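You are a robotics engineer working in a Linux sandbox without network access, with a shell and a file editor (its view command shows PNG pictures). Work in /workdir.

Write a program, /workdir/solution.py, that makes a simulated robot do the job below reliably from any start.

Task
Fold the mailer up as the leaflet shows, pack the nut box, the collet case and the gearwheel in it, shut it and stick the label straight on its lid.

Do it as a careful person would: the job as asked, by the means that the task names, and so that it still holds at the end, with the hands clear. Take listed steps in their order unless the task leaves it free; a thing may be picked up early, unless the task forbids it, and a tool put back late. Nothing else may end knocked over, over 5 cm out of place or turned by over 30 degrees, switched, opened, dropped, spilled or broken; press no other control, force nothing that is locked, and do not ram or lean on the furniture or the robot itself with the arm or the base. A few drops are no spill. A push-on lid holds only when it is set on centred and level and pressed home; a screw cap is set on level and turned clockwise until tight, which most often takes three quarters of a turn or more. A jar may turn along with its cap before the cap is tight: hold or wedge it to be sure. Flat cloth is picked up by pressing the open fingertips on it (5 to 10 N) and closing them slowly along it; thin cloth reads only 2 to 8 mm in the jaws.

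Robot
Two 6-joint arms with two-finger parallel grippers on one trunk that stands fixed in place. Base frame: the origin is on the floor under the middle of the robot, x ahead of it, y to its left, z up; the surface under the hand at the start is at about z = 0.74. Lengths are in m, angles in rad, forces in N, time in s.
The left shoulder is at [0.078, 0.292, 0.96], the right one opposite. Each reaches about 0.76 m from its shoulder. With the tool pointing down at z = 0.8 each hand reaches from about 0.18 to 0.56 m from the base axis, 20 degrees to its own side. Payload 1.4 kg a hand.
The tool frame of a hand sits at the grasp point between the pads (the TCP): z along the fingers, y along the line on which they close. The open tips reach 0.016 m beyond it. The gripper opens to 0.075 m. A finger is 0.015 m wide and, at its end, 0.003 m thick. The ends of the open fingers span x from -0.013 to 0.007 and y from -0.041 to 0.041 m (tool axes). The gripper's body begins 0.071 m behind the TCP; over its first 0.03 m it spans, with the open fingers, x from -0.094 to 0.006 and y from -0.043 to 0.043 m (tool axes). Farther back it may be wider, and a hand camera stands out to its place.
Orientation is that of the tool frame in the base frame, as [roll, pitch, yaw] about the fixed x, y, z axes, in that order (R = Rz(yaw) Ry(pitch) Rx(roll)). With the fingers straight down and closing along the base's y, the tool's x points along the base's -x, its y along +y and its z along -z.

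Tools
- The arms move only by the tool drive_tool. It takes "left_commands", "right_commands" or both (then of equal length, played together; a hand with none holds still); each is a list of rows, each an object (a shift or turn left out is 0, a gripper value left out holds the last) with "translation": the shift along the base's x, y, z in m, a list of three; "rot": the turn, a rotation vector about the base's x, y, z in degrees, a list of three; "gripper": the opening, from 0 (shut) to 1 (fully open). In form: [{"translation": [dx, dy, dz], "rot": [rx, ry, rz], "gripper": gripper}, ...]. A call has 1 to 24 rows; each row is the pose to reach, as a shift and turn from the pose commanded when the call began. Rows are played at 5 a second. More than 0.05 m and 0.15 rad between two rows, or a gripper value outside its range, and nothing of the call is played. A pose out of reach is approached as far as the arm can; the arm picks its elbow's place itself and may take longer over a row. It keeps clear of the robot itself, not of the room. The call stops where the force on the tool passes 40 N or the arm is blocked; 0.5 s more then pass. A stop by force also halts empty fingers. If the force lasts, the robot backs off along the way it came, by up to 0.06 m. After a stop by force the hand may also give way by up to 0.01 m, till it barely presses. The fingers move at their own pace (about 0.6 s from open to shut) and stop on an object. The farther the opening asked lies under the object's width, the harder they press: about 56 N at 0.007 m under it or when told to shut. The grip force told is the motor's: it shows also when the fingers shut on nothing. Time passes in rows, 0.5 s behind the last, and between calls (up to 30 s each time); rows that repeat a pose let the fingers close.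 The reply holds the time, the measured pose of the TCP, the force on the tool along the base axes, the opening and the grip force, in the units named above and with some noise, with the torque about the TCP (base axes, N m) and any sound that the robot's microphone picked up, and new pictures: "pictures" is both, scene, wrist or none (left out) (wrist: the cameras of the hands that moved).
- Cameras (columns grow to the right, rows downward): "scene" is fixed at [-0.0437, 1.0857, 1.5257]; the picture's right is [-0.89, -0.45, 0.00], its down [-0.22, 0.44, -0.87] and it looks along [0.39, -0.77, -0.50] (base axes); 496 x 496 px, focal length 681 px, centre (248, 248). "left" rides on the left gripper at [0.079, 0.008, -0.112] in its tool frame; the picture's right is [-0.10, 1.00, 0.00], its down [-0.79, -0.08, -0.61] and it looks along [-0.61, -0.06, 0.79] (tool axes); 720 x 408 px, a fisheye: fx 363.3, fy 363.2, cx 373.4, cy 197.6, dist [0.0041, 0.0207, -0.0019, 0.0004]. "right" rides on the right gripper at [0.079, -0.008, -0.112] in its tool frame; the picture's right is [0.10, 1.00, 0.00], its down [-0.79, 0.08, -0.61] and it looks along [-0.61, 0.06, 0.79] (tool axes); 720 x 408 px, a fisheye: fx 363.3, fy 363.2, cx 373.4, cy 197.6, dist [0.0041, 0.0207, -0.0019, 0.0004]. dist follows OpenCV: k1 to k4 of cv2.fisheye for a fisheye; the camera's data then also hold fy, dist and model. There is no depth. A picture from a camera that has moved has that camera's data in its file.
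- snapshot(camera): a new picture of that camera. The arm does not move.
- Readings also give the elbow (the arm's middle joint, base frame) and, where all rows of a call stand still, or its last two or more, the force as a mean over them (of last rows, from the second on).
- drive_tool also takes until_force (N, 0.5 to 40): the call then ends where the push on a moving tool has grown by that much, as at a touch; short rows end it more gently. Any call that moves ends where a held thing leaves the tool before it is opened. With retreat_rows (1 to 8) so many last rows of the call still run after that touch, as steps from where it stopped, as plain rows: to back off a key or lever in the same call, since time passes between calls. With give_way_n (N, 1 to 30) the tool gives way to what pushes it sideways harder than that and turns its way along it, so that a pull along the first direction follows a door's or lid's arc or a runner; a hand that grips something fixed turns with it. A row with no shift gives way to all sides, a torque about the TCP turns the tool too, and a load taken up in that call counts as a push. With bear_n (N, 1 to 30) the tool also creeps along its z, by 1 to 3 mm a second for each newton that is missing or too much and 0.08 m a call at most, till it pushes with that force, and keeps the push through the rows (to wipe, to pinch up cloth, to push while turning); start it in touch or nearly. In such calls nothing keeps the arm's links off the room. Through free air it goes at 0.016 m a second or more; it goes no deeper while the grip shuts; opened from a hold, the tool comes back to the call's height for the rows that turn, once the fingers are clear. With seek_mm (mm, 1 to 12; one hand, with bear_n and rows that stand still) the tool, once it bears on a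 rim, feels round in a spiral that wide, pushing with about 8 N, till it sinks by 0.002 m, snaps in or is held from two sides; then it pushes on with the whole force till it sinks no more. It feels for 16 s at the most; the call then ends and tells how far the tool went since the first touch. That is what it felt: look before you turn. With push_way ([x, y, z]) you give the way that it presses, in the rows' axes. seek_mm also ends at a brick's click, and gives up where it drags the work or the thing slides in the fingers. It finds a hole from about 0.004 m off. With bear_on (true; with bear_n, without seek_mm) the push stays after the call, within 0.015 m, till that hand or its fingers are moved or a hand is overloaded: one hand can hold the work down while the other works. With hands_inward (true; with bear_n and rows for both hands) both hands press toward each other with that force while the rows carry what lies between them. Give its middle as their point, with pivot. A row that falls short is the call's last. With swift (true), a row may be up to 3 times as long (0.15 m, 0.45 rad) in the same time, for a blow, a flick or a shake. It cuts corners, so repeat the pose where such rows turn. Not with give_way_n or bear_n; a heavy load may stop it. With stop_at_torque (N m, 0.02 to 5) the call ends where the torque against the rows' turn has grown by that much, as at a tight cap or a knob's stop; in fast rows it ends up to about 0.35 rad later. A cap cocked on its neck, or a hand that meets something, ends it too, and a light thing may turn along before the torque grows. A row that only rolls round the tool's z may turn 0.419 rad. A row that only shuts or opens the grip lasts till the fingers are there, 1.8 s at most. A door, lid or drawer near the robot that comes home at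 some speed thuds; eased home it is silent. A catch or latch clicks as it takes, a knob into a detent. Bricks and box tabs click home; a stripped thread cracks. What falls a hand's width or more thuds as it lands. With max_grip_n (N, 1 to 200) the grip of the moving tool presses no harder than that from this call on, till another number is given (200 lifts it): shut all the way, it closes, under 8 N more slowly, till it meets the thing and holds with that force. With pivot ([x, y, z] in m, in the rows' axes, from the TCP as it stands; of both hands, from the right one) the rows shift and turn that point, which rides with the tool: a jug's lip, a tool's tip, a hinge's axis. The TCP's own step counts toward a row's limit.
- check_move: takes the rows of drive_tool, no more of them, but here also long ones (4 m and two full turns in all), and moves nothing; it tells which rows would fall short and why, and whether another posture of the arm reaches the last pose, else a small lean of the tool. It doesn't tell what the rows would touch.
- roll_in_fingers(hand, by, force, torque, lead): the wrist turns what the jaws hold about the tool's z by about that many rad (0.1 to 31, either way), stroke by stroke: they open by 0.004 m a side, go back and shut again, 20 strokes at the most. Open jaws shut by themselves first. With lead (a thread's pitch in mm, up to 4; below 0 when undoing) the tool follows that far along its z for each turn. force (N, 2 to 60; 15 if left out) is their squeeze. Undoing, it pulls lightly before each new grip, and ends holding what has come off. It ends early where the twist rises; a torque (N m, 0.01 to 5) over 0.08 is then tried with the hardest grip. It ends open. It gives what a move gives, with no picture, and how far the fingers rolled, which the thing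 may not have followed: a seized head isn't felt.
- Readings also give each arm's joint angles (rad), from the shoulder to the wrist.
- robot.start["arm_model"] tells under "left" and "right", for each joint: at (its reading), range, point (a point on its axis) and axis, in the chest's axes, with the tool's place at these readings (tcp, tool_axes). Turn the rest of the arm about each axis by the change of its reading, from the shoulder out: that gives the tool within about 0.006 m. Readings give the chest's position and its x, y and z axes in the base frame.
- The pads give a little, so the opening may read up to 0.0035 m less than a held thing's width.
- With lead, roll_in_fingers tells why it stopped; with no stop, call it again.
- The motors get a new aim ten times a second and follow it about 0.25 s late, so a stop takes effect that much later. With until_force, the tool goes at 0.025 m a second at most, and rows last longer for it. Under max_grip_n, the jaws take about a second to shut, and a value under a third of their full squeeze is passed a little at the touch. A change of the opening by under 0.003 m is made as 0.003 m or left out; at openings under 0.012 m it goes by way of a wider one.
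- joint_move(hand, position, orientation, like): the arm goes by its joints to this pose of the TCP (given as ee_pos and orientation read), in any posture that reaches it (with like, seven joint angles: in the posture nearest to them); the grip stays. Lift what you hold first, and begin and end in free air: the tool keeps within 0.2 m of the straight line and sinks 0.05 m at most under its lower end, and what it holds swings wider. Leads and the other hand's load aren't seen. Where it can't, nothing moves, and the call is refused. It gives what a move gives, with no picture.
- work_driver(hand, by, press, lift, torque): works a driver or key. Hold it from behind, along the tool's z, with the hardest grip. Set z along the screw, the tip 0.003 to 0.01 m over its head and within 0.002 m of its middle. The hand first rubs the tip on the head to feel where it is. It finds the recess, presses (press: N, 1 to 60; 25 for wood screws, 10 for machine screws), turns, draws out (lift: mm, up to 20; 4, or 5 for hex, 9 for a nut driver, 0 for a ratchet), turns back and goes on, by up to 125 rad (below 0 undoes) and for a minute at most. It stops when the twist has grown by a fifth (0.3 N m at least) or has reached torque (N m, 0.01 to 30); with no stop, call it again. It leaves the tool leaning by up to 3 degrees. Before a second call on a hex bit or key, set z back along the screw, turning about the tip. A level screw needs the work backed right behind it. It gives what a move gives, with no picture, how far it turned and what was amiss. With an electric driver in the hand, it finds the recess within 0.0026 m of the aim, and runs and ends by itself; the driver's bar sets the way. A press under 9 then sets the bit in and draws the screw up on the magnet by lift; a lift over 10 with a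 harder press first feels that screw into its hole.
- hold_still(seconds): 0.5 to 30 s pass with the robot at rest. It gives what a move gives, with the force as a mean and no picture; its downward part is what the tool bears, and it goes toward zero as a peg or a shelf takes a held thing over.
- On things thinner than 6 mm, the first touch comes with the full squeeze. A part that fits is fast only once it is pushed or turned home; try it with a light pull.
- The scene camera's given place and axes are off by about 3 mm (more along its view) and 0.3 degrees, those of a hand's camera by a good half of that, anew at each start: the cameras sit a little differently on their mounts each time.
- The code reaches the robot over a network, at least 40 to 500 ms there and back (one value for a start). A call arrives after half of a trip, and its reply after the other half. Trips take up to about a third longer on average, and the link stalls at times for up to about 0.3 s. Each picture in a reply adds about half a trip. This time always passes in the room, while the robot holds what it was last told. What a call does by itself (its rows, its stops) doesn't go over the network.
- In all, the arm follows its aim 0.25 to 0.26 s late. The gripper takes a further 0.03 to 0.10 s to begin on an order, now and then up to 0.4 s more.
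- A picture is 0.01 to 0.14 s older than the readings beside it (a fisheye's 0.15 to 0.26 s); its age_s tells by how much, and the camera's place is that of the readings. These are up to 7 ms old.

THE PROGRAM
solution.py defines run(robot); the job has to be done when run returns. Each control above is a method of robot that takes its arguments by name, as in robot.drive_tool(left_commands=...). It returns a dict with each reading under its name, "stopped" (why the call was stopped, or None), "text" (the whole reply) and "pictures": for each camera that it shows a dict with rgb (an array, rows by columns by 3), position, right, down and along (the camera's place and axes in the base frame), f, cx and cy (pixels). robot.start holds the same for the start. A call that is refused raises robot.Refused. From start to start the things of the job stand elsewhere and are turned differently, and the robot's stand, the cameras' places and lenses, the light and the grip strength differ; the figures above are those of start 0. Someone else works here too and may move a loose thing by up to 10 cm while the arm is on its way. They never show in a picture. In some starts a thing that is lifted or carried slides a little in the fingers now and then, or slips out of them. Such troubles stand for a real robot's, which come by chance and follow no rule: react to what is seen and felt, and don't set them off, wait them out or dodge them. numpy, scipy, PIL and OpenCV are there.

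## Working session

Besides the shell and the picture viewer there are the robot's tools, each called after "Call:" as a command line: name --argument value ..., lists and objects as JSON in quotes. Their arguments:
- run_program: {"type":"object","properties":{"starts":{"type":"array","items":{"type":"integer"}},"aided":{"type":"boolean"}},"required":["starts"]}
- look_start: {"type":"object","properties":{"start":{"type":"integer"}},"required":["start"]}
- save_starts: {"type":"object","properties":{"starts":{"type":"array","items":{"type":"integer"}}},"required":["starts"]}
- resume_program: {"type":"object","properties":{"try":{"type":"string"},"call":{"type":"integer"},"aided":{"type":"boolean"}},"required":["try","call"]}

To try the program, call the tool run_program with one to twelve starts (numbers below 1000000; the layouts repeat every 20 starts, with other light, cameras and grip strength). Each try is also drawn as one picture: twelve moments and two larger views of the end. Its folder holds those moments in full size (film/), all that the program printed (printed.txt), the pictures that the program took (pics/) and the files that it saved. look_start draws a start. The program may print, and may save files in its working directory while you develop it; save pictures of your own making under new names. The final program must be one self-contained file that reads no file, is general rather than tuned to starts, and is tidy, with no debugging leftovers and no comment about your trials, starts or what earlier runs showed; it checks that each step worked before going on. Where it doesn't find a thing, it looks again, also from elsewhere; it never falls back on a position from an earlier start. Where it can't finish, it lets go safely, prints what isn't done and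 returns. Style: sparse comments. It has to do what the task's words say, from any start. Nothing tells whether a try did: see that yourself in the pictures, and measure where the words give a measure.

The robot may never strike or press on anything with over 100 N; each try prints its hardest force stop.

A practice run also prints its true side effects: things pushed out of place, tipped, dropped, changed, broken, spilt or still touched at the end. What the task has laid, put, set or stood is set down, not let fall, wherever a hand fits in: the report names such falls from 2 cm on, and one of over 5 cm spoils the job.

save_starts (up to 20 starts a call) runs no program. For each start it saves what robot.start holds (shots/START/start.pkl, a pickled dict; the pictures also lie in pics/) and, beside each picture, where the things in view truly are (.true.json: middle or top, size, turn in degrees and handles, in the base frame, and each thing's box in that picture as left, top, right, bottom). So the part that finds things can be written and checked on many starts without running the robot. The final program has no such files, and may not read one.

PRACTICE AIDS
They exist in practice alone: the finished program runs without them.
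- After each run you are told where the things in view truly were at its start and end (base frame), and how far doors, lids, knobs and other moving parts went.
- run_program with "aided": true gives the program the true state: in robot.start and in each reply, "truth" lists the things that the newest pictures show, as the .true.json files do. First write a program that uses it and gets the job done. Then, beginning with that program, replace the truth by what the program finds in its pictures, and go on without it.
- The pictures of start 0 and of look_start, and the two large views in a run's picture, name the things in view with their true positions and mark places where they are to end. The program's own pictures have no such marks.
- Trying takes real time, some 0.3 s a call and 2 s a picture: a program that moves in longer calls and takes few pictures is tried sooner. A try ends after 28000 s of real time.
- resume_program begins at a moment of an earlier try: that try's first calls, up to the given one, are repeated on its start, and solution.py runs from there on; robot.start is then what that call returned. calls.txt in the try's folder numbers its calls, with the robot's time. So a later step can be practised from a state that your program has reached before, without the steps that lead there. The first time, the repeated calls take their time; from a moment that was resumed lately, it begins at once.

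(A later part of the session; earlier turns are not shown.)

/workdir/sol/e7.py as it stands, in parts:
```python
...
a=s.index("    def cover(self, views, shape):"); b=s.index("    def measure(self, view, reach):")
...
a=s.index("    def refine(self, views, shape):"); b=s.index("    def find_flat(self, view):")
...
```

View /workdir/v/a.png

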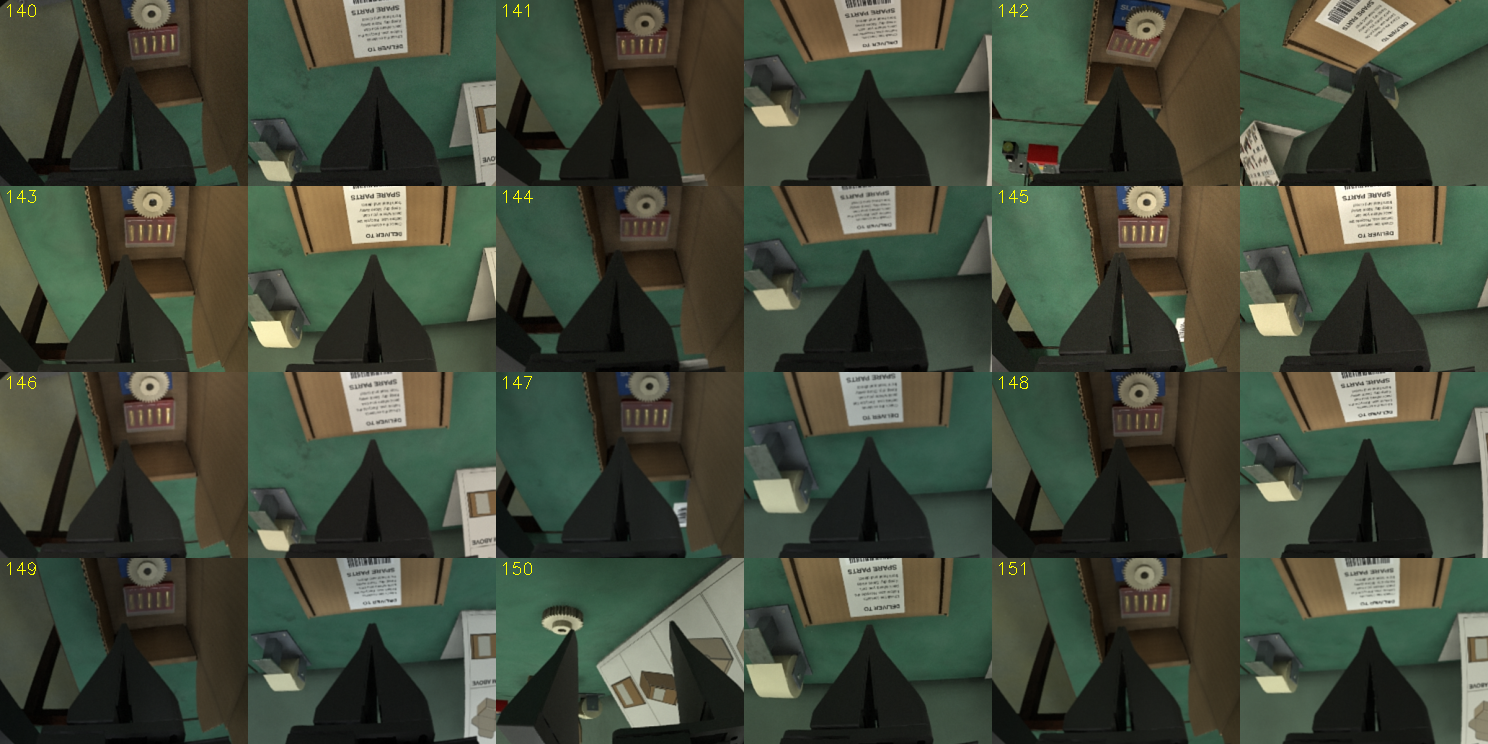

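```bash
cd /workdir/runs/140_start150; python3 - <<'EOF'
import glob,cv2,numpy as np,re
P=sorted(f for f in glob.glob('pics/*.png') if 'scene' not in f); s=''.join(f.split('_')[-1][0] for f in P); print(s)
m=max(re.finditer('l+',s),key=lambda m:(len(m[0])>=9,m.end())); k=m.end()-1
ims=[]
for f in P[k-1:k+11]:
    im=cv2.resize(cv2.imread(f),None,fx=.5,fy=.5,interpolation=cv2.INTER_AREA); cv2.putText(im,f[5:-4],(4,16),0,0.5,(0,255,255),1); ims.append(im)
while len(ims)%4: ims.append(0*ims[0])
cv2.imwrite('/workdir/v/a.png',np.vstack([np.hstack(ims[i:i+4]) for i in range(0,len(ims),4)]))
print(P[k])
EOF
grep -v "^[0-9]* *[0-9.]* *s* *drive_tool *$" calls.txt | head -5 | cut -c1-200; for s in 142 148 150; do echo $s; grep -n -i "limit\|blocked\|thud\|fall" ../140_start$s/calls.txt | cut -c1-220 | head -5; done
```

```text
lrrlrrrllllllrrlrrrrrrrrrrrrrrrrrrrrrrrrrllllllllllrllllllllllrllllllllrrrrllrrrrrllllrr
pics/641_left.png
1 0.1 s snapshot
2 0.3 s snapshot
5 7.0 s snapshot
7 11.8 s snapshot
9 16.7 s snapshot
142
148
150
```

View /workdir/v/a.png

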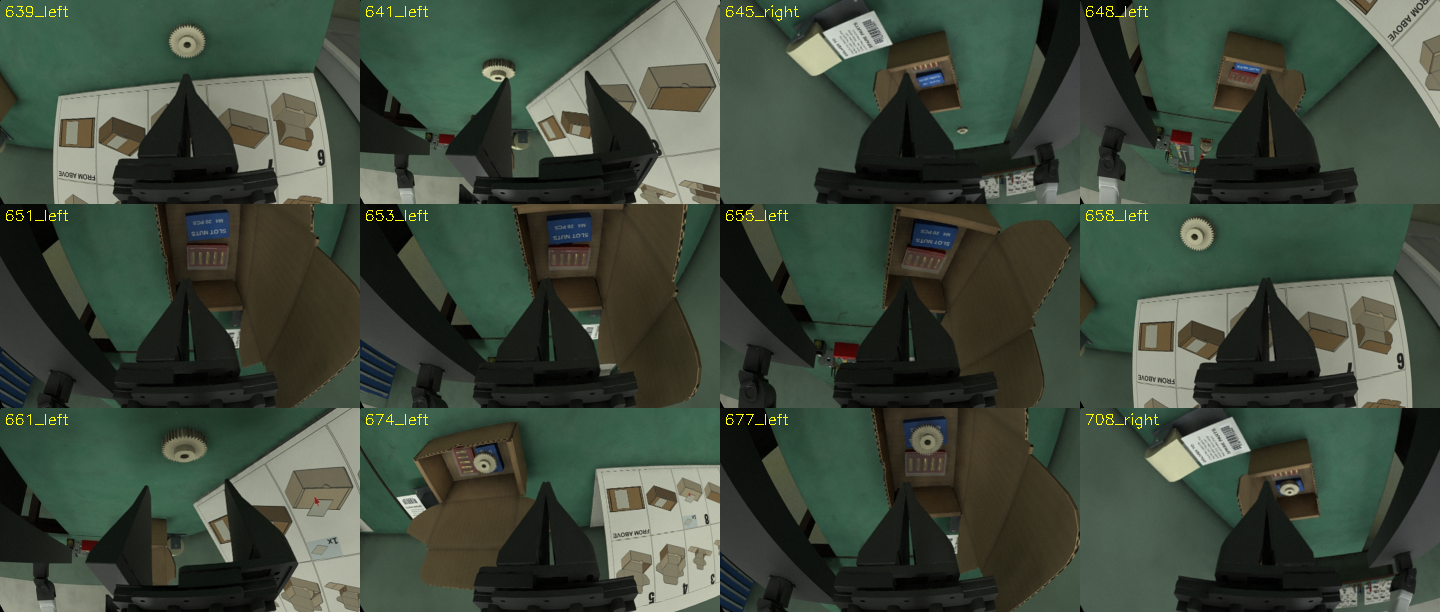

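Call:
run_program --starts '[152,153,154,155,156,157,158,159,162,177]'

```text
start 152: the program ran to its end; ended at 2034 s after 738 calls; force stops 0; side effects: none; picture: runs/141_start152/film.png
truly, at the start (base frame, m): mailer middle [0.333, 0.018, 0.741], turned -110.0 degrees; nut box middle [0.424, 0.475, 0.748], turned 154.0 degrees; mailer inside top [0.337, 0.016, 0.743], turned -110.0 degrees; collet case middle [0.297, 0.32, 0.748], turned -47.0 degrees; gearwheel middle [0.412, 0.383, 0.748], turned -168.0 degrees; label middle [0.51, -0.18, 0.806], turned -90.0 degrees; mailer right front ear middle [0.221, -0.05, 0.741], turned to -0.0 degrees (shut 90.0, open 0.0); mailer front wall middle [0.255, 0.046, 0.741], turned to 0.0 degrees (shut 90.0, open 0.0); mailer right outer wall middle [0.294, -0.091, 0.741], turned to -0.0 degrees (shut 90.0, open 0.0); mailer right wall top middle [0.282, -0.125, 0.741], turned to -0.0 degrees (shut 90.0, open 0.0); mailer right back ear middle [0.376, -0.107, 0.741], turned to 0.0 degrees (shut 90.0, open 0.0); mailer right inner wall middle [0.27, -0.158, 0.741], turned to -0.0 degrees (shut 90.0, open 0.0); mailer back wall middle [0.413, -0.011, 0.741], turned to -0.0 degrees (shut 90.0, open 0.0); mailer left inner wall middle [0.397, 0.193, 0.741], turned to -0.0 degrees (shut 90.0, open 0.0); mailer left front ear middle [0.291, 0.142, 0.741], turned to -0.0 degrees (shut 90.0, open 0.0); mailer left wall top middle [0.385, 0.16, 0.741], turned to -0.0 degrees (shut 90.0, open 0.0)
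truly, at the end (base frame, m): label middle [0.383, 0.033, 0.806], turned -90.0 degrees; mailer left wall top middle [0.383, 0.109, 0.807], turned to 88.1 degrees (shut 90.0, open 0.0); mailer right wall top middle [0.383, -0.051, 0.807], turned to 89.7 degrees (shut 90.0, open 0.0); mailer left outer wall middle [0.383, 0.112, 0.774], turned to 89.6 degrees (shut 90.0, open 0.0); mailer right outer wall middle [0.383, -0.055, 0.774], turned to 89.6 degrees (shut 90.0, open 0.0); mailer left lid wing middle [0.385, 0.101, 0.78], turned to 90.4 degrees (shut 90.0, open 0.0); mailer left inner wall middle [0.383, 0.105, 0.775], turned to 91.2 degrees (shut 90.0, open 0.0); mailer right lid wing middle [0.385, -0.044, 0.78], turned to 89.1 degrees (shut 90.0, open 0.0); mailer right inner wall middle [0.383, -0.048, 0.775], turned to 89.7 degrees (shut 90.0, open 0.0); red gear guard middle [0.29, -0.484, 0.765], turned -90.0 degrees; mailer lid middle [0.383, 0.029, 0.804], turned to 91.5 degrees (shut 90.0, open 0.0); leaflet middle [0.584, 0.406, 0.873], turned -90.0 degrees; mailer front wall middle [0.331, 0.029, 0.774], turned to 89.2 degrees (shut 90.0, open 0.0); mailer tuck flap middle [0.334, 0.029, 0.773], turned to 88.1 degrees (shut 90.0, open 0.0); motor module middle [0.19, -0.481, 0.766], turned -90.0 degrees; mailer back wall middle [0.434, 0.029, 0.774], turned to 91.2 degrees (shut 90.0, open 0.0)
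truly, parts that move: mailer right front ear turns from 90 (shut) to 0 (open) degrees: -0 at the start, -23.5 to 137 on the way, 89.4 at the end; mailer front wall turns from 90 (shut) to 0 (open) degrees: 0 at the start, -0.1 to 145 on the way, 89.2 at the end; mailer right outer wall turns from 90 (shut) to 0 (open) degrees: -0 at the start, -0 to 90.4 on the way, 89.6 at the end; mailer right wall top turns from 90 (shut) to 0 (open) degrees: -0 at the start, -0.1 to 92 on the way, 89.7 at the end; mailer right back ear turns from 90 (shut) to 0 (open) degrees: 0 at the start, -17.4 to 142.1 on the way, 89.5 at the end; mailer right inner wall turns from 90 (shut) to 0 (open) degrees: -0 at the start, -0 to 154.1 on the way, 89.7 at the end; mailer back wall turns from 90 (shut) to 0 (open) degrees: -0 at the start, -0 to 144.1 on the way, 91.2 at the end; mailer left inner wall turns from 90 (shut) to 0 (open) degrees: -0 at the start, -0 to 154.7 on the way, 91.2 at the end
The mailer is folded, packed, shut and labelled.

start 153: the program ran to its end; ended at 1848 s after 705 calls; force stops 0; side effects: none; picture: runs/141_start153/film.png
truly, at the start (base frame, m): mailer middle [0.369, -0.182, 0.741], turned -73.0 degrees; nut box middle [0.38, 0.228, 0.748], turned -13.0 degrees; mailer inside top [0.373, -0.181, 0.743], turned -73.0 degrees; collet case middle [0.452, 0.144, 0.748], turned 104.0 degrees; gearwheel middle [0.428, 0.311, 0.748], turned -2.0 degrees; label middle [0.56, -0.38, 0.806], turned -90.0 degrees; mailer left front ear middle [0.26, -0.109, 0.741], turned to -0.0 degrees (shut 90.0, open 0.0); mailer left outer wall middle [0.335, -0.072, 0.741], turned to -0.0 degrees (shut 90.0, open 0.0); mailer front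 wall middle [0.29, -0.207, 0.741], turned to 0.0 degrees (shut 90.0, open 0.0); mailer left wall top middle [0.324, -0.037, 0.741], turned to -0.0 degrees (shut 90.0, open 0.0); mailer left inner wall middle [0.314, -0.004, 0.741], turned to -0.0 degrees (shut 90.0, open 0.0); mailer left back ear middle [0.418, -0.06, 0.741], turned to 0.0 degrees (shut 90.0, open 0.0); mailer back wall middle [0.45, -0.157, 0.741], turned to -0.0 degrees (shut 90.0, open 0.0); mailer right front ear middle [0.321, -0.305, 0.741], turned to -0.0 degrees (shut 90.0, open 0.0); mailer right outer wall middle [0.404, -0.293, 0.741], turned to -0.0 degrees (shut 90.0, open 0.0); mailer left lid wing middle [0.5, -0.042, 0.741], turned to 0.0 degrees (shut 90.0, open 0.0)
truly, at the end (base frame, m): mailer middle [0.382, -0.161, 0.741], turned -89.0 degrees; label middle [0.381, -0.158, 0.806], turned -87.0 degrees; mailer right wall top middle [0.383, -0.241, 0.807], turned to 89.0 degrees (shut 90.0, open 0.0); mailer left wall top middle [0.38, -0.081, 0.807], turned to 89.5 degrees (shut 90.0, open 0.0); mailer left front ear middle [0.351, -0.081, 0.773], turned to 89.4 degrees (shut 90.0, open 0.0); mailer right outer wall middle [0.383, -0.244, 0.774], turned to 89.6 degrees (shut 90.0, open 0.0); mailer left outer wall middle [0.38, -0.077, 0.774], turned to 89.6 degrees (shut 90.0, open 0.0); mailer right lid wing middle [0.385, -0.233, 0.78], turned to 89.4 degrees (shut 90.0, open 0.0); mailer right inner wall middle [0.383, -0.237, 0.775], turned to 90.3 degrees (shut 90.0, open 0.0); mailer left inner wall middle [0.38, -0.084, 0.775], turned to 89.8 degrees (shut 90.0, open 0.0); mailer left lid wing middle [0.382, -0.09, 0.78], turned to 92.3 degrees (shut 90.0, open 0.0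); red gear guard middle [0.34, -0.684, 0.765], turned -90.0 degrees; mailer lid middle [0.382, -0.161, 0.804], turned to 91.5 degrees (shut 90.0, open 0.0); mailer front wall middle [0.33, -0.162, 0.774], turned to 89.2 degrees (shut 90.0, open 0.0); mailer tuck flap middle [0.333, -0.162, 0.773], turned to 88.1 degrees (shut 90.0, open 0.0); motor module middle [0.24, -0.681, 0.766], turned -90.0 degrees
truly, parts that move: mailer left front ear turns from 90 (shut) to 0 (open) degrees: -0 at the start, -17 to 140.6 on the way, 89.4 at the end; mailer left outer wall turns from 90 (shut) to 0 (open) degrees: -0 at the start, -0 to 90.4 on the way, 89.6 at the end; mailer front wall turns from 90 (shut) to 0 (open) degrees: 0 at the start, -0.1 to 142.5 on the way, 89.2 at the end; mailer left wall top turns from 90 (shut) to 0 (open) degrees: -0 at the start, -0.1 to 90.5 on the way, 89.5 at the end; mailer left inner wall turns from 90 (shut) to 0 (open) degrees: -0 at the start, -0 to 154.4 on the way, 89.8 at the end; mailer left back ear turns from 90 (shut) to 0 (open) degrees: 0 at the start, -15.3 to 144.9 on the way, 89.5 at the end; mailer back wall turns from 90 (shut) to 0 (open) degrees: -0 at the start, -0 to 143.5 on the way, 91.2 at the end; mailer right front ear turns from 90 (shut) to 0 (open) degrees: -0 at the start, -17.1 to 135.5 on the way, 89.4 at the end
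The mailer is folded, packed, shut and labelled.

start 154: the program ran to its end; ended at 2072 s after 736 calls; force stops 0; side effects: none; picture: runs/141_start154/film.png
truly, at the start (base frame, m): mailer middle [0.4, -0.089, 0.741], turned -108.0 degrees; nut box middle [0.391, 0.203, 0.748], turned 142.0 degrees; mailer inside top [0.403, -0.09, 0.743], turned -108.0 degrees; collet case middle [0.435, 0.286, 0.748], turned 78.0 degrees; gearwheel middle [0.397, 0.403, 0.748], turned 139.0 degrees; label middle [0.61, -0.28, 0.806], turned -90.0 degrees; motor module middle [0.29, -0.581, 0.766], turned -90.0 degrees; red gear guard middle [0.39, -0.585, 0.765], turned -90.0 degrees; mailer left inner wall middle [0.459, 0.089, 0.741], turned to -0.0 degrees (shut 90.0, open 0.0); mailer left front ear middle [0.354, 0.035, 0.741], turned to -0.0 degrees (shut 90.0, open 0.0); mailer left wall top middle [0.448, 0.055, 0.741], turned to -0.0 degrees (shut 90.0, open 0.0); mailer right inner wall middle [0.341, -0.266, 0.741], turned to -0.0 degrees (shut 90.0, open 0.0); mailer left outer wall middle [0.436, 0.021, 0.741], turned to -0.0 degrees (shut 90.0, open 0.0); headstock middle [0.319, -0.675, 0.776], turned -90.0 degrees; mailer right wall top middle [0.352, -0.233, 0.741], turned to -0.0 degrees (shut 90.0, open 0.0); leaflet middle [0.63, 0.304, 0.873], turned -88.0 degrees
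truly, at the end (base frame, m): label middle [0.395, -0.045, 0.806], turned -88.0 degrees; mailer left wall top middle [0.389, 0.032, 0.807], turned to 90.0 degrees (shut 90.0, open 0.0); mailer right wall top middle [0.398, -0.128, 0.807], turned to 88.9 degrees (shut 90.0, open 0.0); mailer left outer wall middle [0.389, 0.036, 0.774], turned to 89.6 degrees (shut 90.0, open 0.0); mailer right outer wall middle [0.398, -0.131, 0.774], turned to 89.6 degrees (shut 90.0, open 0.0); mailer left inner wall middle [0.39, 0.029, 0.775], turned to 89.4 degrees (shut 90.0, open 0.0); mailer right inner wall middle [0.398, -0.124, 0.775], turned to 90.4 degrees (shut 90.0, open 0.0); mailer right lid wing middle [0.399, -0.119, 0.78], turned to 92.3 degrees (shut 90.0, open 0.0); mailer left lid wing middle [0.392, 0.021, 0.781], turned to 97.1 degrees (shut 90.0, open 0.0); mailer lid middle [0.394, -0.048, 0.804], turned to 91.5 degrees (shut 90.0, open 0.0); red gear guard middle [0.39, -0.585, 0.765], turned -90.0 degrees; mailer front wall middle [0.342, -0.051, 0.774], turned to 89.2 degrees (shut 90.0, open 0.0); mailer tuck flap middle [0.345, -0.05, 0.773], turned to 88.1 degrees (shut 90.0, open 0.0); motor module middle [0.29, -0.581, 0.766], turned -90.0 degrees; leaflet middle [0.63, 0.304, 0.873], turned -88.0 degrees; mailer back wall middle [0.444, -0.045, 0.774], turned to 91.2 degrees (shut 90.0, open 0.0)
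truly, parts that move: mailer left inner wall turns from 90 (shut) to 0 (open) degrees: -0 at the start, -0 to 154.6 on the way, 89.4 at the end; mailer left front ear turns from 90 (shut) to 0 (open) degrees: -0 at the start, -18.3 to 142 on the way, 89.4 at the end; mailer left wall top turns from 90 (shut) to 0 (open) degrees: -0 at the start, -0.6 to 91.4 on the way, 90 at the end; mailer right inner wall turns from 90 (shut) to 0 (open) degrees: -0 at the start, -0 to 154.2 on the way, 90.4 at the end; mailer left outer wall turns from 90 (shut) to 0 (open) degrees: -0 at the start, -0 to 90.4 on the way, 89.6 at the end; mailer right wall top turns from 90 (shut) to 0 (open) degrees: -0 at the start, -0 to 91.5 on the way, 88.9 at the end; mailer right outer wall turns from 90 (shut) to 0 (open) degrees: -0 at the start, -0 to 90.4 on the way, 89.6 at the end; mailer right front ear turns from 90 (shut) to 0 (open) degrees: -0 at the start, -18.4 to 137.5 on the way, 89.4 at the end
The mailer is folded, packed, shut and labelled.

start 155: the program ran to its end; ended at 2235 s after 766 calls; force stops 0; side effects: none; picture: runs/141_start155/film.png
truly, at the start (base frame, m): mailer middle [0.332, -0.126, 0.741], turned -81.0 degrees; nut box middle [0.331, 0.133, 0.748], turned 179.0 degrees; mailer inside top [0.336, -0.126, 0.743], turned -81.0 degrees; collet case middle [0.261, 0.178, 0.748], turned 99.0 degrees; gearwheel middle [0.347, 0.329, 0.748], turned 159.0 degrees; label middle [0.51, -0.33, 0.806], turned -90.0 degrees; mailer front wall middle [0.249, -0.14, 0.741], turned to 0.0 degrees (shut 90.0, open 0.0); mailer back wall middle [0.415, -0.113, 0.741], turned to -0.0 degrees (shut 90.0, open 0.0); mailer right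 outer wall middle [0.351, -0.241, 0.741], turned to -0.0 degrees (shut 90.0, open 0.0); mailer right front ear middle [0.267, -0.241, 0.741], turned to -0.0 degrees (shut 90.0, open 0.0); leaflet middle [0.56, 0.257, 0.873], turned -90.0 degrees; mailer left outer wall middle [0.313, -0.012, 0.741], turned to -0.0 degrees (shut 90.0, open 0.0); mailer left front ear middle [0.234, -0.038, 0.741], turned to -0.0 degrees (shut 90.0, open 0.0); mailer left inner wall middle [0.302, 0.058, 0.741], turned to -0.0 degrees (shut 90.0, open 0.0); mailer right back ear middle [0.43, -0.214, 0.741], turned to 0.0 degrees (shut 90.0, open 0.0); mailer right wall top middle [0.356, -0.276, 0.741], turned to -0.0 degrees (shut 90.0, open 0.0)
truly, at the end (base frame, m): label middle [0.392, -0.124, 0.806], turned -96.0 degrees; mailer left wall top middle [0.403, -0.063, 0.807], turned to 81.9 degrees (shut 90.0, open 0.0); mailer right wall top middle [0.405, -0.223, 0.807], turned to 89.1 degrees (shut 90.0, open 0.0); mailer left outer wall middle [0.403, -0.06, 0.774], turned to 89.6 degrees (shut 90.0, open 0.0); mailer right outer wall middle [0.405, -0.227, 0.774], turned to 89.6 degrees (shut 90.0, open 0.0); mailer left inner wall middle [0.403, -0.067, 0.776], turned to 97.4 degrees (shut 90.0, open 0.0); mailer left lid wing middle [0.405, -0.072, 0.78], turned to 91.3 degrees (shut 90.0, open 0.0); mailer right lid wing middle [0.407, -0.215, 0.78], turned to 89.7 degrees (shut 90.0, open 0.0); mailer right inner wall middle [0.405, -0.22, 0.775], turned to 90.2 degrees (shut 90.0, open 0.0); red gear guard middle [0.29, -0.635, 0.765], turned -90.0 degrees; leaflet middle [0.56, 0.257, 0.873], turned -90.0 degrees; mailer lid middle [0.404, -0.143, 0.804], turned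 to 91.5 degrees (shut 90.0, open 0.0); motor module middle [0.19, -0.631, 0.766], turned -90.0 degrees; mailer front wall middle [0.352, -0.144, 0.774], turned to 89.3 degrees (shut 90.0, open 0.0); spindle gear middle [0.4, -0.693, 0.767], turned 0.0 degrees; mailer back wall middle [0.455, -0.142, 0.774], turned to 91.1 degrees (shut 90.0, open 0.0)
truly, parts that move: mailer front wall turns from 90 (shut) to 0 (open) degrees: 0 at the start, -0.1 to 140.2 on the way, 89.3 at the end; mailer back wall turns from 90 (shut) to 0 (open) degrees: -0 at the start, -0 to 144.4 on the way, 91.1 at the end; mailer right outer wall turns from 90 (shut) to 0 (open) degrees: -0 at the start, -0 to 90.4 on the way, 89.6 at the end; mailer right front ear turns from 90 (shut) to 0 (open) degrees: -0 at the start, -11.4 to 133.8 on the way, 89.4 at the end; mailer left outer wall turns from 90 (shut) to 0 (open) degrees: -0 at the start, -0 to 90.4 on the way, 89.6 at the end; mailer left front ear turns from 90 (shut) to 0 (open) degrees: -0 at the start, -10.8 to 141.7 on the way, 89.5 at the end; mailer left inner wall turns from 90 (shut) to 0 (open) degrees: -0 at the start, -0 to 154.7 on the way, 97.4 at the end; mailer right back ear turns from 90 (shut) to 0 (open) degrees: 0 at the start, -18.1 to 144 on the way, 89.5 at the end
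The mailer is folded, packed, shut and labelled.

start 156: the program ran to its end; ended at 2151 s after 733 calls; force stops 1, the hardest at 40 N; side effects: none; picture: runs/141_start156/film.png
truly, at the start (base frame, m): mailer middle [0.442, -0.062, 0.741], turned -111.0 degrees; nut box middle [0.468, 0.281, 0.748], turned -126.0 degrees; mailer inside top [0.446, -0.063, 0.743], turned -111.0 degrees; collet case middle [0.407, 0.163, 0.748], turned 119.0 degrees; gearwheel middle [0.429, 0.388, 0.748], turned 144.0 degrees; label middle [0.61, -0.28, 0.806], turned -90.0 degrees; mailer right front ear middle [0.328, -0.127, 0.741], turned to -0.0 degrees (shut 90.0, open 0.0); mailer front wall middle [0.364, -0.031, 0.741], turned to 0.0 degrees (shut 90.0, open 0.0); mailer right outer wall middle [0.4, -0.17, 0.741], turned to -0.0 degrees (shut 90.0, open 0.0); mailer right wall top middle [0.387, -0.203, 0.741], turned to -0.0 degrees (shut 90.0, open 0.0); mailer right inner wall middle [0.375, -0.236, 0.741], turned to -0.0 degrees (shut 90.0, open 0.0); mailer right back ear middle [0.482, -0.187, 0.741], turned to 0.0 degrees (shut 90.0, open 0.0); mailer left front ear middle [0.402, 0.064, 0.741], turned to -0.0 degrees (shut 90.0, open 0.0); mailer back wall middle [0.521, -0.092, 0.741], turned to -0.0 degrees (shut 90.0, open 0.0); mailer left outer wall middle [0.484, 0.046, 0.741], turned to -0.0 degrees (shut 90.0, open 0.0); mailer left wall top middle [0.497, 0.08, 0.741], turned to -0.0 degrees (shut 90.0, open 0.0)
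truly, at the end (base frame, m): label middle [0.393, -0.041, 0.806], turned -92.0 degrees; mailer right wall top middle [0.39, -0.126, 0.807], turned to 89.6 degrees (shut 90.0, open 0.0); mailer left wall top middle [0.392, 0.034, 0.807], turned to 88.4 degrees (shut 90.0, open 0.0); mailer right outer wall middle [0.39, -0.13, 0.774], turned to 89.6 degrees (shut 90.0, open 0.0); mailer left outer wall middle [0.392, 0.037, 0.774], turned to 89.6 degrees (shut 90.0, open 0.0); mailer right lid wing middle [0.392, -0.118, 0.78], turned to 90.8 degrees (shut 90.0, open 0.0); mailer right inner wall middle [0.39, -0.123, 0.775], turned to 89.8 degrees (shut 90.0, open 0.0); mailer left inner wall middle [0.392, 0.03, 0.775], turned to 91.0 degrees (shut 90.0, open 0.0); mailer left lid wing middle [0.394, 0.024, 0.78], turned to 95.0 degrees (shut 90.0, open 0.0); mailer lid middle [0.391, -0.046, 0.804], turned to 91.5 degrees (shut 90.0, open 0.0); mailer front wall middle [0.339, -0.045, 0.774], turned to 89.2 degrees (shut 90.0, open 0.0); mailer tuck flap middle [0.342, -0.046, 0.773], turned to 88.1 degrees (shut 90.0, open 0.0); red gear guard middle [0.39, -0.584, 0.765], turned -90.0 degrees; motor module middle [0.29, -0.581, 0.766], turned -90.0 degrees; mailer back wall middle [0.442, -0.047, 0.774], turned to 91.2 degrees (shut 90.0, open 0.0); leaflet middle [0.684, 0.305, 0.873], turned -90.0 degrees
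truly, parts that move: mailer right front ear turns from 90 (shut) to 0 (open) degrees: -0 at the start, -7.6 to 134.4 on the way, 89.4 at the end; mailer front wall turns from 90 (shut) to 0 (open) degrees: 0 at the start, 0 to 138.3 on the way, 89.2 at the end; mailer right outer wall turns from 90 (shut) to 0 (open) degrees: -0 at the start, -0 to 90.4 on the way, 89.6 at the end; mailer right wall top turns from 90 (shut) to 0 (open) degrees: -0 at the start, -0 to 92 on the way, 89.6 at the end; mailer right inner wall turns from 90 (shut) to 0 (open) degrees: -0 at the start, -0 to 154.2 on the way, 89.8 at the end; mailer right back ear turns from 90 (shut) to 0 (open) degrees: 0 at the start, -0.7 to 142.8 on the way, 89.4 at the end; mailer left front ear turns from 90 (shut) to 0 (open) degrees: -0 at the start, -7 to 137.9 on the way, 89.4 at the end; mailer back wall turns from 90 (shut) to 0 (open) degrees: -0 at the start, -0 to 143.1 on the way, 91.2 at the end
The mailer is folded, packed, shut and labelled.

start 157: the program ran to its end; ended at 2241 s after 801 calls; force stops 0; side effects: none; picture: runs/141_start157/film.png
truly, at the start (base frame, m): mailer middle [0.286, -0.083, 0.741], turned -90.0 degrees; nut box middle [0.355, 0.318, 0.748], turned -62.0 degrees; mailer inside top [0.29, -0.084, 0.743], turned -90.0 degrees; collet case middle [0.208, 0.142, 0.748], turned -105.0 degrees; gearwheel middle [0.31, 0.181, 0.748], turned -172.0 degrees; label middle [0.46, -0.33, 0.806], turned -90.0 degrees; mailer left inner wall middle [0.287, 0.103, 0.741], turned to -0.0 degrees (shut 90.0, open 0.0); mailer left wall top middle [0.287, 0.068, 0.741], turned to -0.0 degrees (shut 90.0, open 0.0); mailer back wall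 middle [0.37, -0.084, 0.741], turned to -0.0 degrees (shut 90.0, open 0.0); mailer left outer wall middle [0.287, 0.033, 0.741], turned to -0.0 degrees (shut 90.0, open 0.0); mailer right back ear middle [0.368, -0.187, 0.741], turned to 0.0 degrees (shut 90.0, open 0.0); mailer right outer wall middle [0.285, -0.199, 0.741], turned to -0.0 degrees (shut 90.0, open 0.0); mailer left back ear middle [0.369, 0.019, 0.741], turned to 0.0 degrees (shut 90.0, open 0.0); mailer front wall middle [0.203, -0.083, 0.741], turned to 0.0 degrees (shut 90.0, open 0.0); mailer lid middle [0.453, -0.085, 0.741], turned to -0.0 degrees (shut 90.0, open 0.0); mailer right wall top middle [0.285, -0.235, 0.741], turned to -0.0 degrees (shut 90.0, open 0.0)
truly, at the end (base frame, m): mailer middle [0.381, -0.164, 0.741], turned -88.0 degrees; label middle [0.382, -0.161, 0.806], turned -87.0 degrees; mailer left wall top middle [0.379, -0.084, 0.807], turned to 89.1 degrees (shut 90.0, open 0.0); mailer right wall top middle [0.384, -0.244, 0.807], turned to 89.2 degrees (shut 90.0, open 0.0); mailer left front ear middle [0.349, -0.085, 0.773], turned to 89.4 degrees (shut 90.0, open 0.0); mailer left outer wall middle [0.378, -0.08, 0.774], turned to 89.6 degrees (shut 90.0, open 0.0); mailer right outer wall middle [0.384, -0.247, 0.774], turned to 89.6 degrees (shut 90.0, open 0.0); red gear guard middle [0.24, -0.635, 0.765], turned -90.0 degrees; mailer right lid wing middle [0.386, -0.236, 0.78], turned to 89.9 degrees (shut 90.0, open 0.0); mailer left inner wall middle [0.379, -0.088, 0.775], turned to 90.2 degrees (shut 90.0, open 0.0); mailer right inner wall middle [0.384, -0.24, 0.775], turned to 90.2 degrees (shut 90.0, open 0.0); mailer left lid wing middle [0.381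, -0.093, 0.78], turned to 93.8 degrees (shut 90.0, open 0.0); leaflet middle [0.523, 0.257, 0.873], turned -95.0 degrees; mailer lid middle [0.382, -0.164, 0.804], turned to 91.5 degrees (shut 90.0, open 0.0); mailer front wall middle [0.329, -0.166, 0.774], turned to 89.2 degrees (shut 90.0, open 0.0); spindle gear middle [0.35, -0.693, 0.767], turned 0.0 degrees
truly, parts that move: mailer left inner wall turns from 90 (shut) to 0 (open) degrees: -0 at the start, -0.1 to 154.4 on the way, 90.2 at the end; mailer left wall top turns from 90 (shut) to 0 (open) degrees: -0 at the start, -0.2 to 89.9 on the way, 89.1 at the end; mailer back wall turns from 90 (shut) to 0 (open) degrees: -0 at the start, -0 to 144.4 on the way, 91.2 at the end; mailer left outer wall turns from 90 (shut) to 0 (open) degrees: -0 at the start, -0 to 90.4 on the way, 89.6 at the end; mailer right back ear turns from 90 (shut) to 0 (open) degrees: 0 at the start, -18.2 to 144.8 on the way, 89.5 at the end; mailer right outer wall turns from 90 (shut) to 0 (open) degrees: -0 at the start, -0 to 90.4 on the way, 89.6 at the end; mailer left back ear turns from 90 (shut) to 0 (open) degrees: 0 at the start, -18.2 to 145.4 on the way, 89.5 at the end; mailer front wall turns from 90 (shut) to 0 (open) degrees: 0 at the start, 0 to 142.2 on the way, 89.2 at the end
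The mailer is folded, packed, shut and labelled.

start 158: the program ran to its end; ended at 1854 s after 715 calls; force stops 0; side effects: none; picture: runs/141_start158/film.png
truly, at the start (base frame, m): mailer middle [0.308, -0.131, 0.741], turned -70.0 degrees; nut box middle [0.365, 0.209, 0.748], turned -102.0 degrees; mailer inside top [0.312, -0.13, 0.743], turned -70.0 degrees; collet case middle [0.43, 0.282, 0.748], turned -81.0 degrees; gearwheel middle [0.289, 0.256, 0.748], turned -105.0 degrees; label middle [0.51, -0.33, 0.806], turned -90.0 degrees; mailer back wall middle [0.387, -0.102, 0.741], turned to -0.0 degrees (shut 90.0, open 0.0); mailer front wall middle [0.229, -0.16, 0.741], turned to 0.0 degrees (shut 90.0, open 0.0); mailer left outer wall middle [0.268, -0.022, 0.741], turned to -0.0 degrees (shut 90.0, open 0.0); mailer left back ear middle [0.35, -0.006, 0.741], turned to 0.0 degrees (shut 90.0, open 0.0); mailer left front ear middle [0.195, -0.063, 0.741], turned to -0.0 degrees (shut 90.0, open 0.0); mailer right outer wall middle [0.347, -0.24, 0.741], turned to -0.0 degrees (shut 90.0, open 0.0); mailer left wall top middle [0.256, 0.012, 0.741], turned to -0.0 degrees (shut 90.0, open 0.0); mailer right back ear middle [0.42, -0.199, 0.741], turned to 0.0 degrees (shut 90.0, open 0.0); mailer right front ear middle [0.265, -0.256, 0.741], turned to -0.0 degrees (shut 90.0, open 0.0); mailer lid middle [0.464, -0.074, 0.741], turned to -0.0 degrees (shut 90.0, open 0.0)
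truly, at the end (base frame, m): label middle [0.373, -0.114, 0.806], turned -88.0 degrees; mailer left wall top middle [0.371, -0.037, 0.807], turned to 89.4 degrees (shut 90.0, open 0.0); mailer right wall top middle [0.375, -0.197, 0.807], turned to 89.2 degrees (shut 90.0, open 0.0); mailer left outer wall middle [0.371, -0.034, 0.774], turned to 89.6 degrees (shut 90.0, open 0.0); mailer right outer wall middle [0.376, -0.201, 0.774], turned to 89.6 degrees (shut 90.0, open 0.0); mailer left lid wing middle [0.373, -0.045, 0.78], turned to 90.3 degrees (shut 90.0, open 0.0); mailer right lid wing middle [0.377, -0.189, 0.78], turned to 89.1 degrees (shut 90.0, open 0.0); mailer left inner wall middle [0.371, -0.041, 0.775], turned to 90.0 degrees (shut 90.0, open 0.0); mailer right inner wall middle [0.375, -0.193, 0.775], turned to 90.2 degrees (shut 90.0, open 0.0); red gear guard middle [0.29, -0.634, 0.765], turned -90.0 degrees; mailer lid middle [0.373, -0.117, 0.804], turned to 91.5 degrees (shut 90.0, open 0.0); leaflet middle [0.576, 0.256, 0.873], turned -92.0 degrees; mailer front wall middle [0.321, -0.119, 0.774], turned to 89.2 degrees (shut 90.0, open 0.0); mailer tuck flap middle [0.324, -0.119, 0.773], turned to 88.1 degrees (shut 90.0, open 0.0); motor module middle [0.19, -0.631, 0.766], turned -90.0 degrees; mailer back wall middle [0.424, -0.116, 0.774], turned to 91.2 degrees (shut 90.0, open 0.0)
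truly, parts that move: mailer back wall turns from 90 (shut) to 0 (open) degrees: -0 at the start, -0 to 144.9 on the way, 91.2 at the end; mailer front wall turns from 90 (shut) to 0 (open) degrees: 0 at the start, 0 to 142.9 on the way, 89.2 at the end; mailer left outer wall turns from 90 (shut) to 0 (open) degrees: -0 at the start, -0.2 to 90.4 on the way, 89.6 at the end; mailer left back ear turns from 90 (shut) to 0 (open) degrees: 0 at the start, -19.5 to 144 on the way, 89.5 at the end; mailer left front ear turns from 90 (shut) to 0 (open) degrees: -0 at the start, -17.9 to 141.4 on the way, 89.4 at the end; mailer right outer wall turns from 90 (shut) to 0 (open) degrees: -0 at the start, -0 to 90.4 on the way, 89.6 at the end; mailer left wall top turns from 90 (shut) to 0 (open) degrees: -0 at the start, -0.2 to 90.4 on the way, 89.4 at the end; mailer right back ear turns from 90 (shut) to 0 (open) degrees: 0 at the start, -19.5 to 141 on the way, 89.5 at the end
The mailer is folded, packed, shut and labelled.

start 159: the program ran to its end; ended at 2060 s after 741 calls; force stops 0; side effects: none; picture: runs/141_start159/film.png
truly, at the start (base frame, m): mailer middle [0.408, -0.125, 0.741], turned -93.0 degrees; nut box middle [0.47, 0.229, 0.748], turned -7.0 degrees; mailer inside top [0.412, -0.126, 0.743], turned -93.0 degrees; collet case middle [0.368, 0.186, 0.748], turned -90.0 degrees; gearwheel middle [0.328, 0.327, 0.748], turned 47.0 degrees; label middle [0.56, -0.33, 0.806], turned -90.0 degrees; mailer front wall middle [0.324, -0.121, 0.741], turned to 0.0 degrees (shut 90.0, open 0.0); mailer left front ear middle [0.331, -0.018, 0.741], turned to -0.0 degrees (shut 90.0, open 0.0); mailer right front ear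 middle [0.32, -0.223, 0.741], turned to -0.0 degrees (shut 90.0, open 0.0); mailer left outer wall middle [0.414, -0.01, 0.741], turned to -0.0 degrees (shut 90.0, open 0.0); mailer left inner wall middle [0.418, 0.061, 0.741], turned to -0.0 degrees (shut 90.0, open 0.0); mailer left wall top middle [0.416, 0.026, 0.741], turned to -0.0 degrees (shut 90.0, open 0.0); mailer right outer wall middle [0.401, -0.241, 0.741], turned to -0.0 degrees (shut 90.0, open 0.0); mailer back wall middle [0.492, -0.13, 0.741], turned to -0.0 degrees (shut 90.0, open 0.0); mailer left back ear middle [0.496, -0.028, 0.741], turned to 0.0 degrees (shut 90.0, open 0.0); mailer right wall top middle [0.399, -0.277, 0.741], turned to -0.0 degrees (shut 90.0, open 0.0)
truly, at the end (base frame, m): label middle [0.387, -0.111, 0.806], turned -88.0 degrees; mailer left wall top middle [0.384, -0.033, 0.807], turned to 89.7 degrees (shut 90.0, open 0.0); mailer right wall top middle [0.389, -0.194, 0.807], turned to 89.1 degrees (shut 90.0, open 0.0); mailer left outer wall middle [0.384, -0.03, 0.774], turned to 89.6 degrees (shut 90.0, open 0.0); mailer right outer wall middle [0.389, -0.197, 0.774], turned to 89.6 degrees (shut 90.0, open 0.0); mailer left inner wall middle [0.384, -0.037, 0.775], turned to 89.7 degrees (shut 90.0, open 0.0); mailer right inner wall middle [0.389, -0.19, 0.775], turned to 90.2 degrees (shut 90.0, open 0.0); mailer right lid wing middle [0.39, -0.184, 0.78], turned to 92.8 degrees (shut 90.0, open 0.0); mailer left lid wing middle [0.386, -0.043, 0.78], turned to 94.4 degrees (shut 90.0, open 0.0); red gear guard middle [0.34, -0.635, 0.765], turned -90.0 degrees; mailer lid middle [0.387, -0.113, 0.804], turned to 91.5 degrees (shut 90.0, open 0.0);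 motor module middle [0.24, -0.631, 0.766], turned -90.0 degrees; mailer front wall middle [0.334, -0.115, 0.774], turned to 89.2 degrees (shut 90.0, open 0.0); mailer tuck flap middle [0.337, -0.115, 0.773], turned to 88.1 degrees (shut 90.0, open 0.0); mailer back wall middle [0.437, -0.112, 0.774], turned to 91.2 degrees (shut 90.0, open 0.0); leaflet middle [0.634, 0.255, 0.873], turned -90.0 degrees
truly, parts that move: mailer front wall turns from 90 (shut) to 0 (open) degrees: 0 at the start, 0 to 141.9 on the way, 89.2 at the end; mailer left front ear turns from 90 (shut) to 0 (open) degrees: -0 at the start, -14.5 to 141.2 on the way, 89.4 at the end; mailer right front ear turns from 90 (shut) to 0 (open) degrees: -0 at the start, -15 to 137.3 on the way, 89.4 at the end; mailer left outer wall turns from 90 (shut) to 0 (open) degrees: -0 at the start, -0 to 90.4 on the way, 89.6 at the end; mailer left inner wall turns from 90 (shut) to 0 (open) degrees: -0 at the start, -0 to 154.6 on the way, 89.7 at the end; mailer left wall top turns from 90 (shut) to 0 (open) degrees: -0 at the start, -0.9 to 90.9 on the way, 89.7 at the end; mailer right outer wall turns from 90 (shut) to 0 (open) degrees: -0 at the start, -0 to 90.4 on the way, 89.6 at the end; mailer back wall turns from 90 (shut) to 0 (open) degrees: -0 at the start, -0 to 145.3 on the way, 91.2 at the end
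The mailer is folded, packed, shut and labelled.

start 162: the program ran to its end; ended at 2398 s after 906 calls; force stops 1, the hardest at 40 N; side effects: none; picture: runs/141_start162/film.png
truly, at the start (base frame, m): mailer middle [0.296, -0.203, 0.741], turned -60.0 degrees; nut box middle [0.288, 0.187, 0.748], turned -130.0 degrees; mailer inside top [0.299, -0.201, 0.743], turned -60.0 degrees; collet case middle [0.292, 0.31, 0.748], turned -179.0 degrees; gearwheel middle [0.255, 0.098, 0.748], turned 174.0 degrees; label middle [0.46, -0.38, 0.806], turned -90.0 degrees; mailer left inner wall middle [0.202, -0.042, 0.741], turned to -0.0 degrees (shut 90.0, open 0.0); mailer left back ear middle [0.315, -0.073, 0.741], turned to 0.0 degrees (shut 90.0, open 0.0); mailer left wall top middle [0.219, -0.072, 0.741], turned to -0.0 degrees (shut 90.0, open 0.0); mailer left lid wing middle [0.391, -0.037, 0.741], turned to 0.0 degrees (shut 90.0, open 0.0); mailer left outer wall middle [0.237, -0.103, 0.741], turned to -0.0 degrees (shut 90.0, open 0.0); mailer front wall middle [0.223, -0.245, 0.741], turned to 0.0 degrees (shut 90.0, open 0.0); mailer back wall middle [0.368, -0.161, 0.741], turned to -0.0 degrees (shut 90.0, open 0.0); mailer left front ear middle [0.173, -0.156, 0.741], turned to -0.0 degrees (shut 90.0, open 0.0); leaflet middle [0.498, 0.211, 0.873], turned -91.0 degrees; mailer right outer wall middle [0.354, -0.303, 0.741], turned to -0.0 degrees (shut 90.0, open 0.0)
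truly, at the end (base frame, m): mailer middle [0.394, -0.217, 0.741], turned -89.0 degrees; label middle [0.398, -0.215, 0.806], turned -88.0 degrees; mailer left wall top middle [0.394, -0.137, 0.807], turned to 89.5 degrees (shut 90.0, open 0.0); mailer right wall top middle [0.395, -0.298, 0.807], turned to 89.2 degrees (shut 90.0, open 0.0); mailer left front ear middle [0.364, -0.138, 0.773], turned to 89.4 degrees (shut 90.0, open 0.0); mailer left outer wall middle [0.394, -0.134, 0.774], turned to 89.6 degrees (shut 90.0, open 0.0); mailer right outer wall middle [0.395, -0.301, 0.774], turned to 89.6 degrees (shut 90.0, open 0.0); mailer left lid wing middle [0.395, -0.145, 0.78], turned to 89.1 degrees (shut 90.0, open 0.0); mailer right lid wing middle [0.397, -0.29, 0.78], turned to 89.1 degrees (shut 90.0, open 0.0); mailer left inner wall middle [0.394, -0.141, 0.775], turned to 89.9 degrees (shut 90.0, open 0.0); red gear guard middle [0.24, -0.685, 0.765], turned -90.0 degrees; mailer right inner wall middle [0.395, -0.294, 0.775], turned to 90.1 degrees (shut 90.0, open 0.0); leaflet middle [0.516, 0.218, 0.873], turned -87.0 degrees; mailer lid middle [0.395, -0.217, 0.804], turned to 91.5 degrees (shut 90.0, open 0.0); spindle gear middle [0.35, -0.743, 0.767], turned 0.0 degrees; mailer front wall middle [0.342, -0.218, 0.774], turned to 89.2 degrees (shut 90.0, open 0.0)
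truly, parts that move: mailer left inner wall turns from 90 (shut) to 0 (open) degrees: -0 at the start, -0.1 to 154.4 on the way, 89.9 at the end; mailer left back ear turns from 90 (shut) to 0 (open) degrees: 0 at the start, -17.3 to 143.4 on the way, 89.5 at the end; mailer left wall top turns from 90 (shut) to 0 (open) degrees: -0 at the start, -0.1 to 90.7 on the way, 89.5 at the end; mailer left lid wing turns from 90 (shut) to 0 (open) degrees: 0 at the start, 0 to 156.8 on the way, 89.1 at the end; mailer left outer wall turns from 90 (shut) to 0 (open) degrees: -0 at the start, -0 to 90.4 on the way, 89.6 at the end; mailer front wall turns from 90 (shut) to 0 (open) degrees: 0 at the start, 0 to 142.8 on the way, 89.2 at the end; mailer back wall turns from 90 (shut) to 0 (open) degrees: -0 at the start, -0 to 144.1 on the way, 91.2 at the end; mailer left front ear turns from 90 (shut) to 0 (open) degrees: -0 at the start, -17.6 to 138.9 on the way, 89.4 at the end
The mailer is folded, packed, shut and labelled.

start 177: the program ran to its end; ended at 2137 s after 795 calls; force stops 0; side effects: none; picture: runs/141_start177/film.png
truly, at the start (base frame, m): mailer middle [0.286, -0.083, 0.741], turned -90.0 degrees; nut box middle [0.355, 0.318, 0.748], turned -62.0 degrees; mailer inside top [0.29, -0.084, 0.743], turned -90.0 degrees; collet case middle [0.208, 0.142, 0.748], turned -105.0 degrees; gearwheel middle [0.31, 0.181, 0.748], turned -172.0 degrees; label middle [0.46, -0.33, 0.806], turned -90.0 degrees; mailer back wall middle [0.37, -0.084, 0.741], turned to -0.0 degrees (shut 90.0, open 0.0); leaflet middle [0.516, 0.251, 0.873], turned -96.0 degrees; mailer right back ear middle [0.368, -0.187, 0.741], turned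 to 0.0 degrees (shut 90.0, open 0.0); mailer left inner wall middle [0.287, 0.103, 0.741], turned to -0.0 degrees (shut 90.0, open 0.0); mailer right outer wall middle [0.285, -0.199, 0.741], turned to -0.0 degrees (shut 90.0, open 0.0); mailer front wall middle [0.203, -0.083, 0.741], turned to 0.0 degrees (shut 90.0, open 0.0); mailer left back ear middle [0.369, 0.019, 0.741], turned to 0.0 degrees (shut 90.0, open 0.0); mailer left outer wall middle [0.287, 0.033, 0.741], turned to -0.0 degrees (shut 90.0, open 0.0); mailer lid middle [0.453, -0.085, 0.741], turned to -0.0 degrees (shut 90.0, open 0.0); mailer left wall top middle [0.287, 0.068, 0.741], turned to -0.0 degrees (shut 90.0, open 0.0)
truly, at the end (base frame, m): mailer middle [0.377, -0.168, 0.741], turned -89.0 degrees; nut box middle [0.379, -0.143, 0.751], turned 4.0 degrees; mailer inside top [0.381, -0.168, 0.743], turned -89.0 degrees; collet case middle [0.213, 0.412, 0.748], turned -66.0 degrees; gearwheel middle [0.275, 0.249, 0.748], turned 178.0 degrees; label middle [0.46, -0.33, 0.806], turned -90.0 degrees; mailer left lid wing middle [0.429, -0.072, 0.856], turned to 1.0 degrees (shut 90.0, open 0.0); mailer right lid wing middle [0.428, -0.263, 0.856], turned to 9.0 degrees (shut 90.0, open 0.0); mailer left wall top middle [0.376, -0.088, 0.807], turned to 90.0 degrees (shut 90.0, open 0.0); mailer right wall top middle [0.378, -0.248, 0.807], turned to 89.0 degrees (shut 90.0, open 0.0); mailer left outer wall middle [0.376, -0.085, 0.774], turned to 89.6 degrees (shut 90.0, open 0.0); red gear guard middle [0.24, -0.635, 0.765], turned -90.0 degrees; mailer right outer wall middle [0.378, -0.252, 0.774], turned to 89.6 degrees (shut 90.0, open 0.0); mailer left inner wall middle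 [0.376, -0.092, 0.775], turned to 89.3 degrees (shut 90.0, open 0.0); mailer right inner wall middle [0.378, -0.245, 0.775], turned to 90.3 degrees (shut 90.0, open 0.0); mailer tuck flap middle [0.433, -0.167, 0.935], turned to -0.4 degrees (shut 90.0, open 0.0)
truly, parts that move: mailer back wall turns from 90 (shut) to 0 (open) degrees: -0 at the start, -0 to 145.8 on the way, 89.3 at the end; mailer right back ear turns from 90 (shut) to 0 (open) degrees: 0 at the start, -21.7 to 143.8 on the way, 89.4 at the end; mailer left inner wall turns from 90 (shut) to 0 (open) degrees: -0 at the start, -0.1 to 154.6 on the way, 89.3 at the end; mailer right outer wall turns from 90 (shut) to 0 (open) degrees: -0 at the start, -0 to 90.4 on the way, 89.6 at the end; mailer front wall turns from 90 (shut) to 0 (open) degrees: 0 at the start, 0 to 139.4 on the way, 89.9 at the end; mailer left back ear turns from 90 (shut) to 0 (open) degrees: 0 at the start, -21.7 to 145 on the way, 89.4 at the end; mailer left outer wall turns from 90 (shut) to 0 (open) degrees: -0 at the start, -0 to 90.4 on the way, 89.6 at the end; mailer lid turns from 90 (shut) to 0 (open) degrees: -0 at the start, -3.1 to 7.8 on the way, -1 at the end
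Not done: packing the collet case, and all that follows.
```

```bash
cd /workdir/runs/141_start177; cat > /workdir/sol/pv.py <<'EOF'
# pv.py DIR FROM COUNT [SCALE] : sheet of a try's own pictures
import sys,glob,cv2,numpy as np
d,k,n=sys.argv[1],int(sys.argv[2]),int(sys.argv[3]); sc=float(sys.argv[4]) if len(sys.argv)>4 else .5
P=sorted((f for f in glob.glob(f'/workdir/runs/{d}/pics/*.png') if 'scene' not in f),key=lambda f:int(f.split('/')[-1].split('_')[0]))
P=[f for f in P if int(f.split('/')[-1].split('_')[0])>=k][:n]; ims=[]; c=int(1500/(720*sc))
for f in P:
    im=cv2.resize(cv2.imread(f),None,fx=sc,fy=sc,interpolation=cv2.INTER_AREA); cv2.putText(im,f.split('/')[-1][:-4],(4,16),0,0.5,(0,255,255),1); ims.append(im)
while len(ims)%c: ims.append(0*ims[0])
cv2.imwrite('/workdir/v/a.png',np.vstack([np.hstack(ims[i:i+c]) for i in range(0,len(ims),c)]))
EOF
ls pics/*.png | sed 's/pics.//; s/.png//; s/_left/l/; s/_right/r/' | tr '\n' ' '; echo; ls ../141_start155/pics/*.png | tail -12 | sed 's/.*pics.//; s/.png//' | tr '\n' ' '; head -c 600 calls.txt | tail -3
```

```text
000l 000r 000_scene 001r 002l 007r 010r 013r 019l 021l 024l 030l 032l 044l 046l 049l 052l 056l 068l 088r 108r 139r 162r 179r 202r 228r 230r 251r 269r 287r 298r 313r 315r 317r 329r 331r 349r 363r 377r 410r 428r 447l 460l 473l 476l 478l 481l 501l 515l 528l 553l 572r 576l 579l 593l 596l 601l 603l 608r 611l 615l 617l 619l 623l 626l 629l 633l 635l 637l 640l 644l 648r 651l 654l 656l 658l 661l 664l 668l 670l 673l 676l 679l 683r 686l 689l 691l 693l 696l 699l 704l 706l 708l 711l 714l 718r 721l 724l 726l 728l 731l 734l 739l 741l 743l 746l 749l 753r 756l 759l 761l 763l 766l 769l 774l 776l 778l 781l 784l 788r 791l 794l 796l 798l 801l 804l 809l 811l 813l 816l 819l 823r 826l 829l 831l 833l 836l 839l 843l 845l 848l 851l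 854l 858r 861l 
696_left 711_right 727_right 756_right 758_right 761_right 769_left 775_left 819_left 822_left 832_right 834_right 29 71.9 s drive_tool
30 73.4 s drive_tool
31 
```

```bash
cd /workdir/sol; python3 pv.py 141_start177 633 16 0.5
```

```text
(no output)
```

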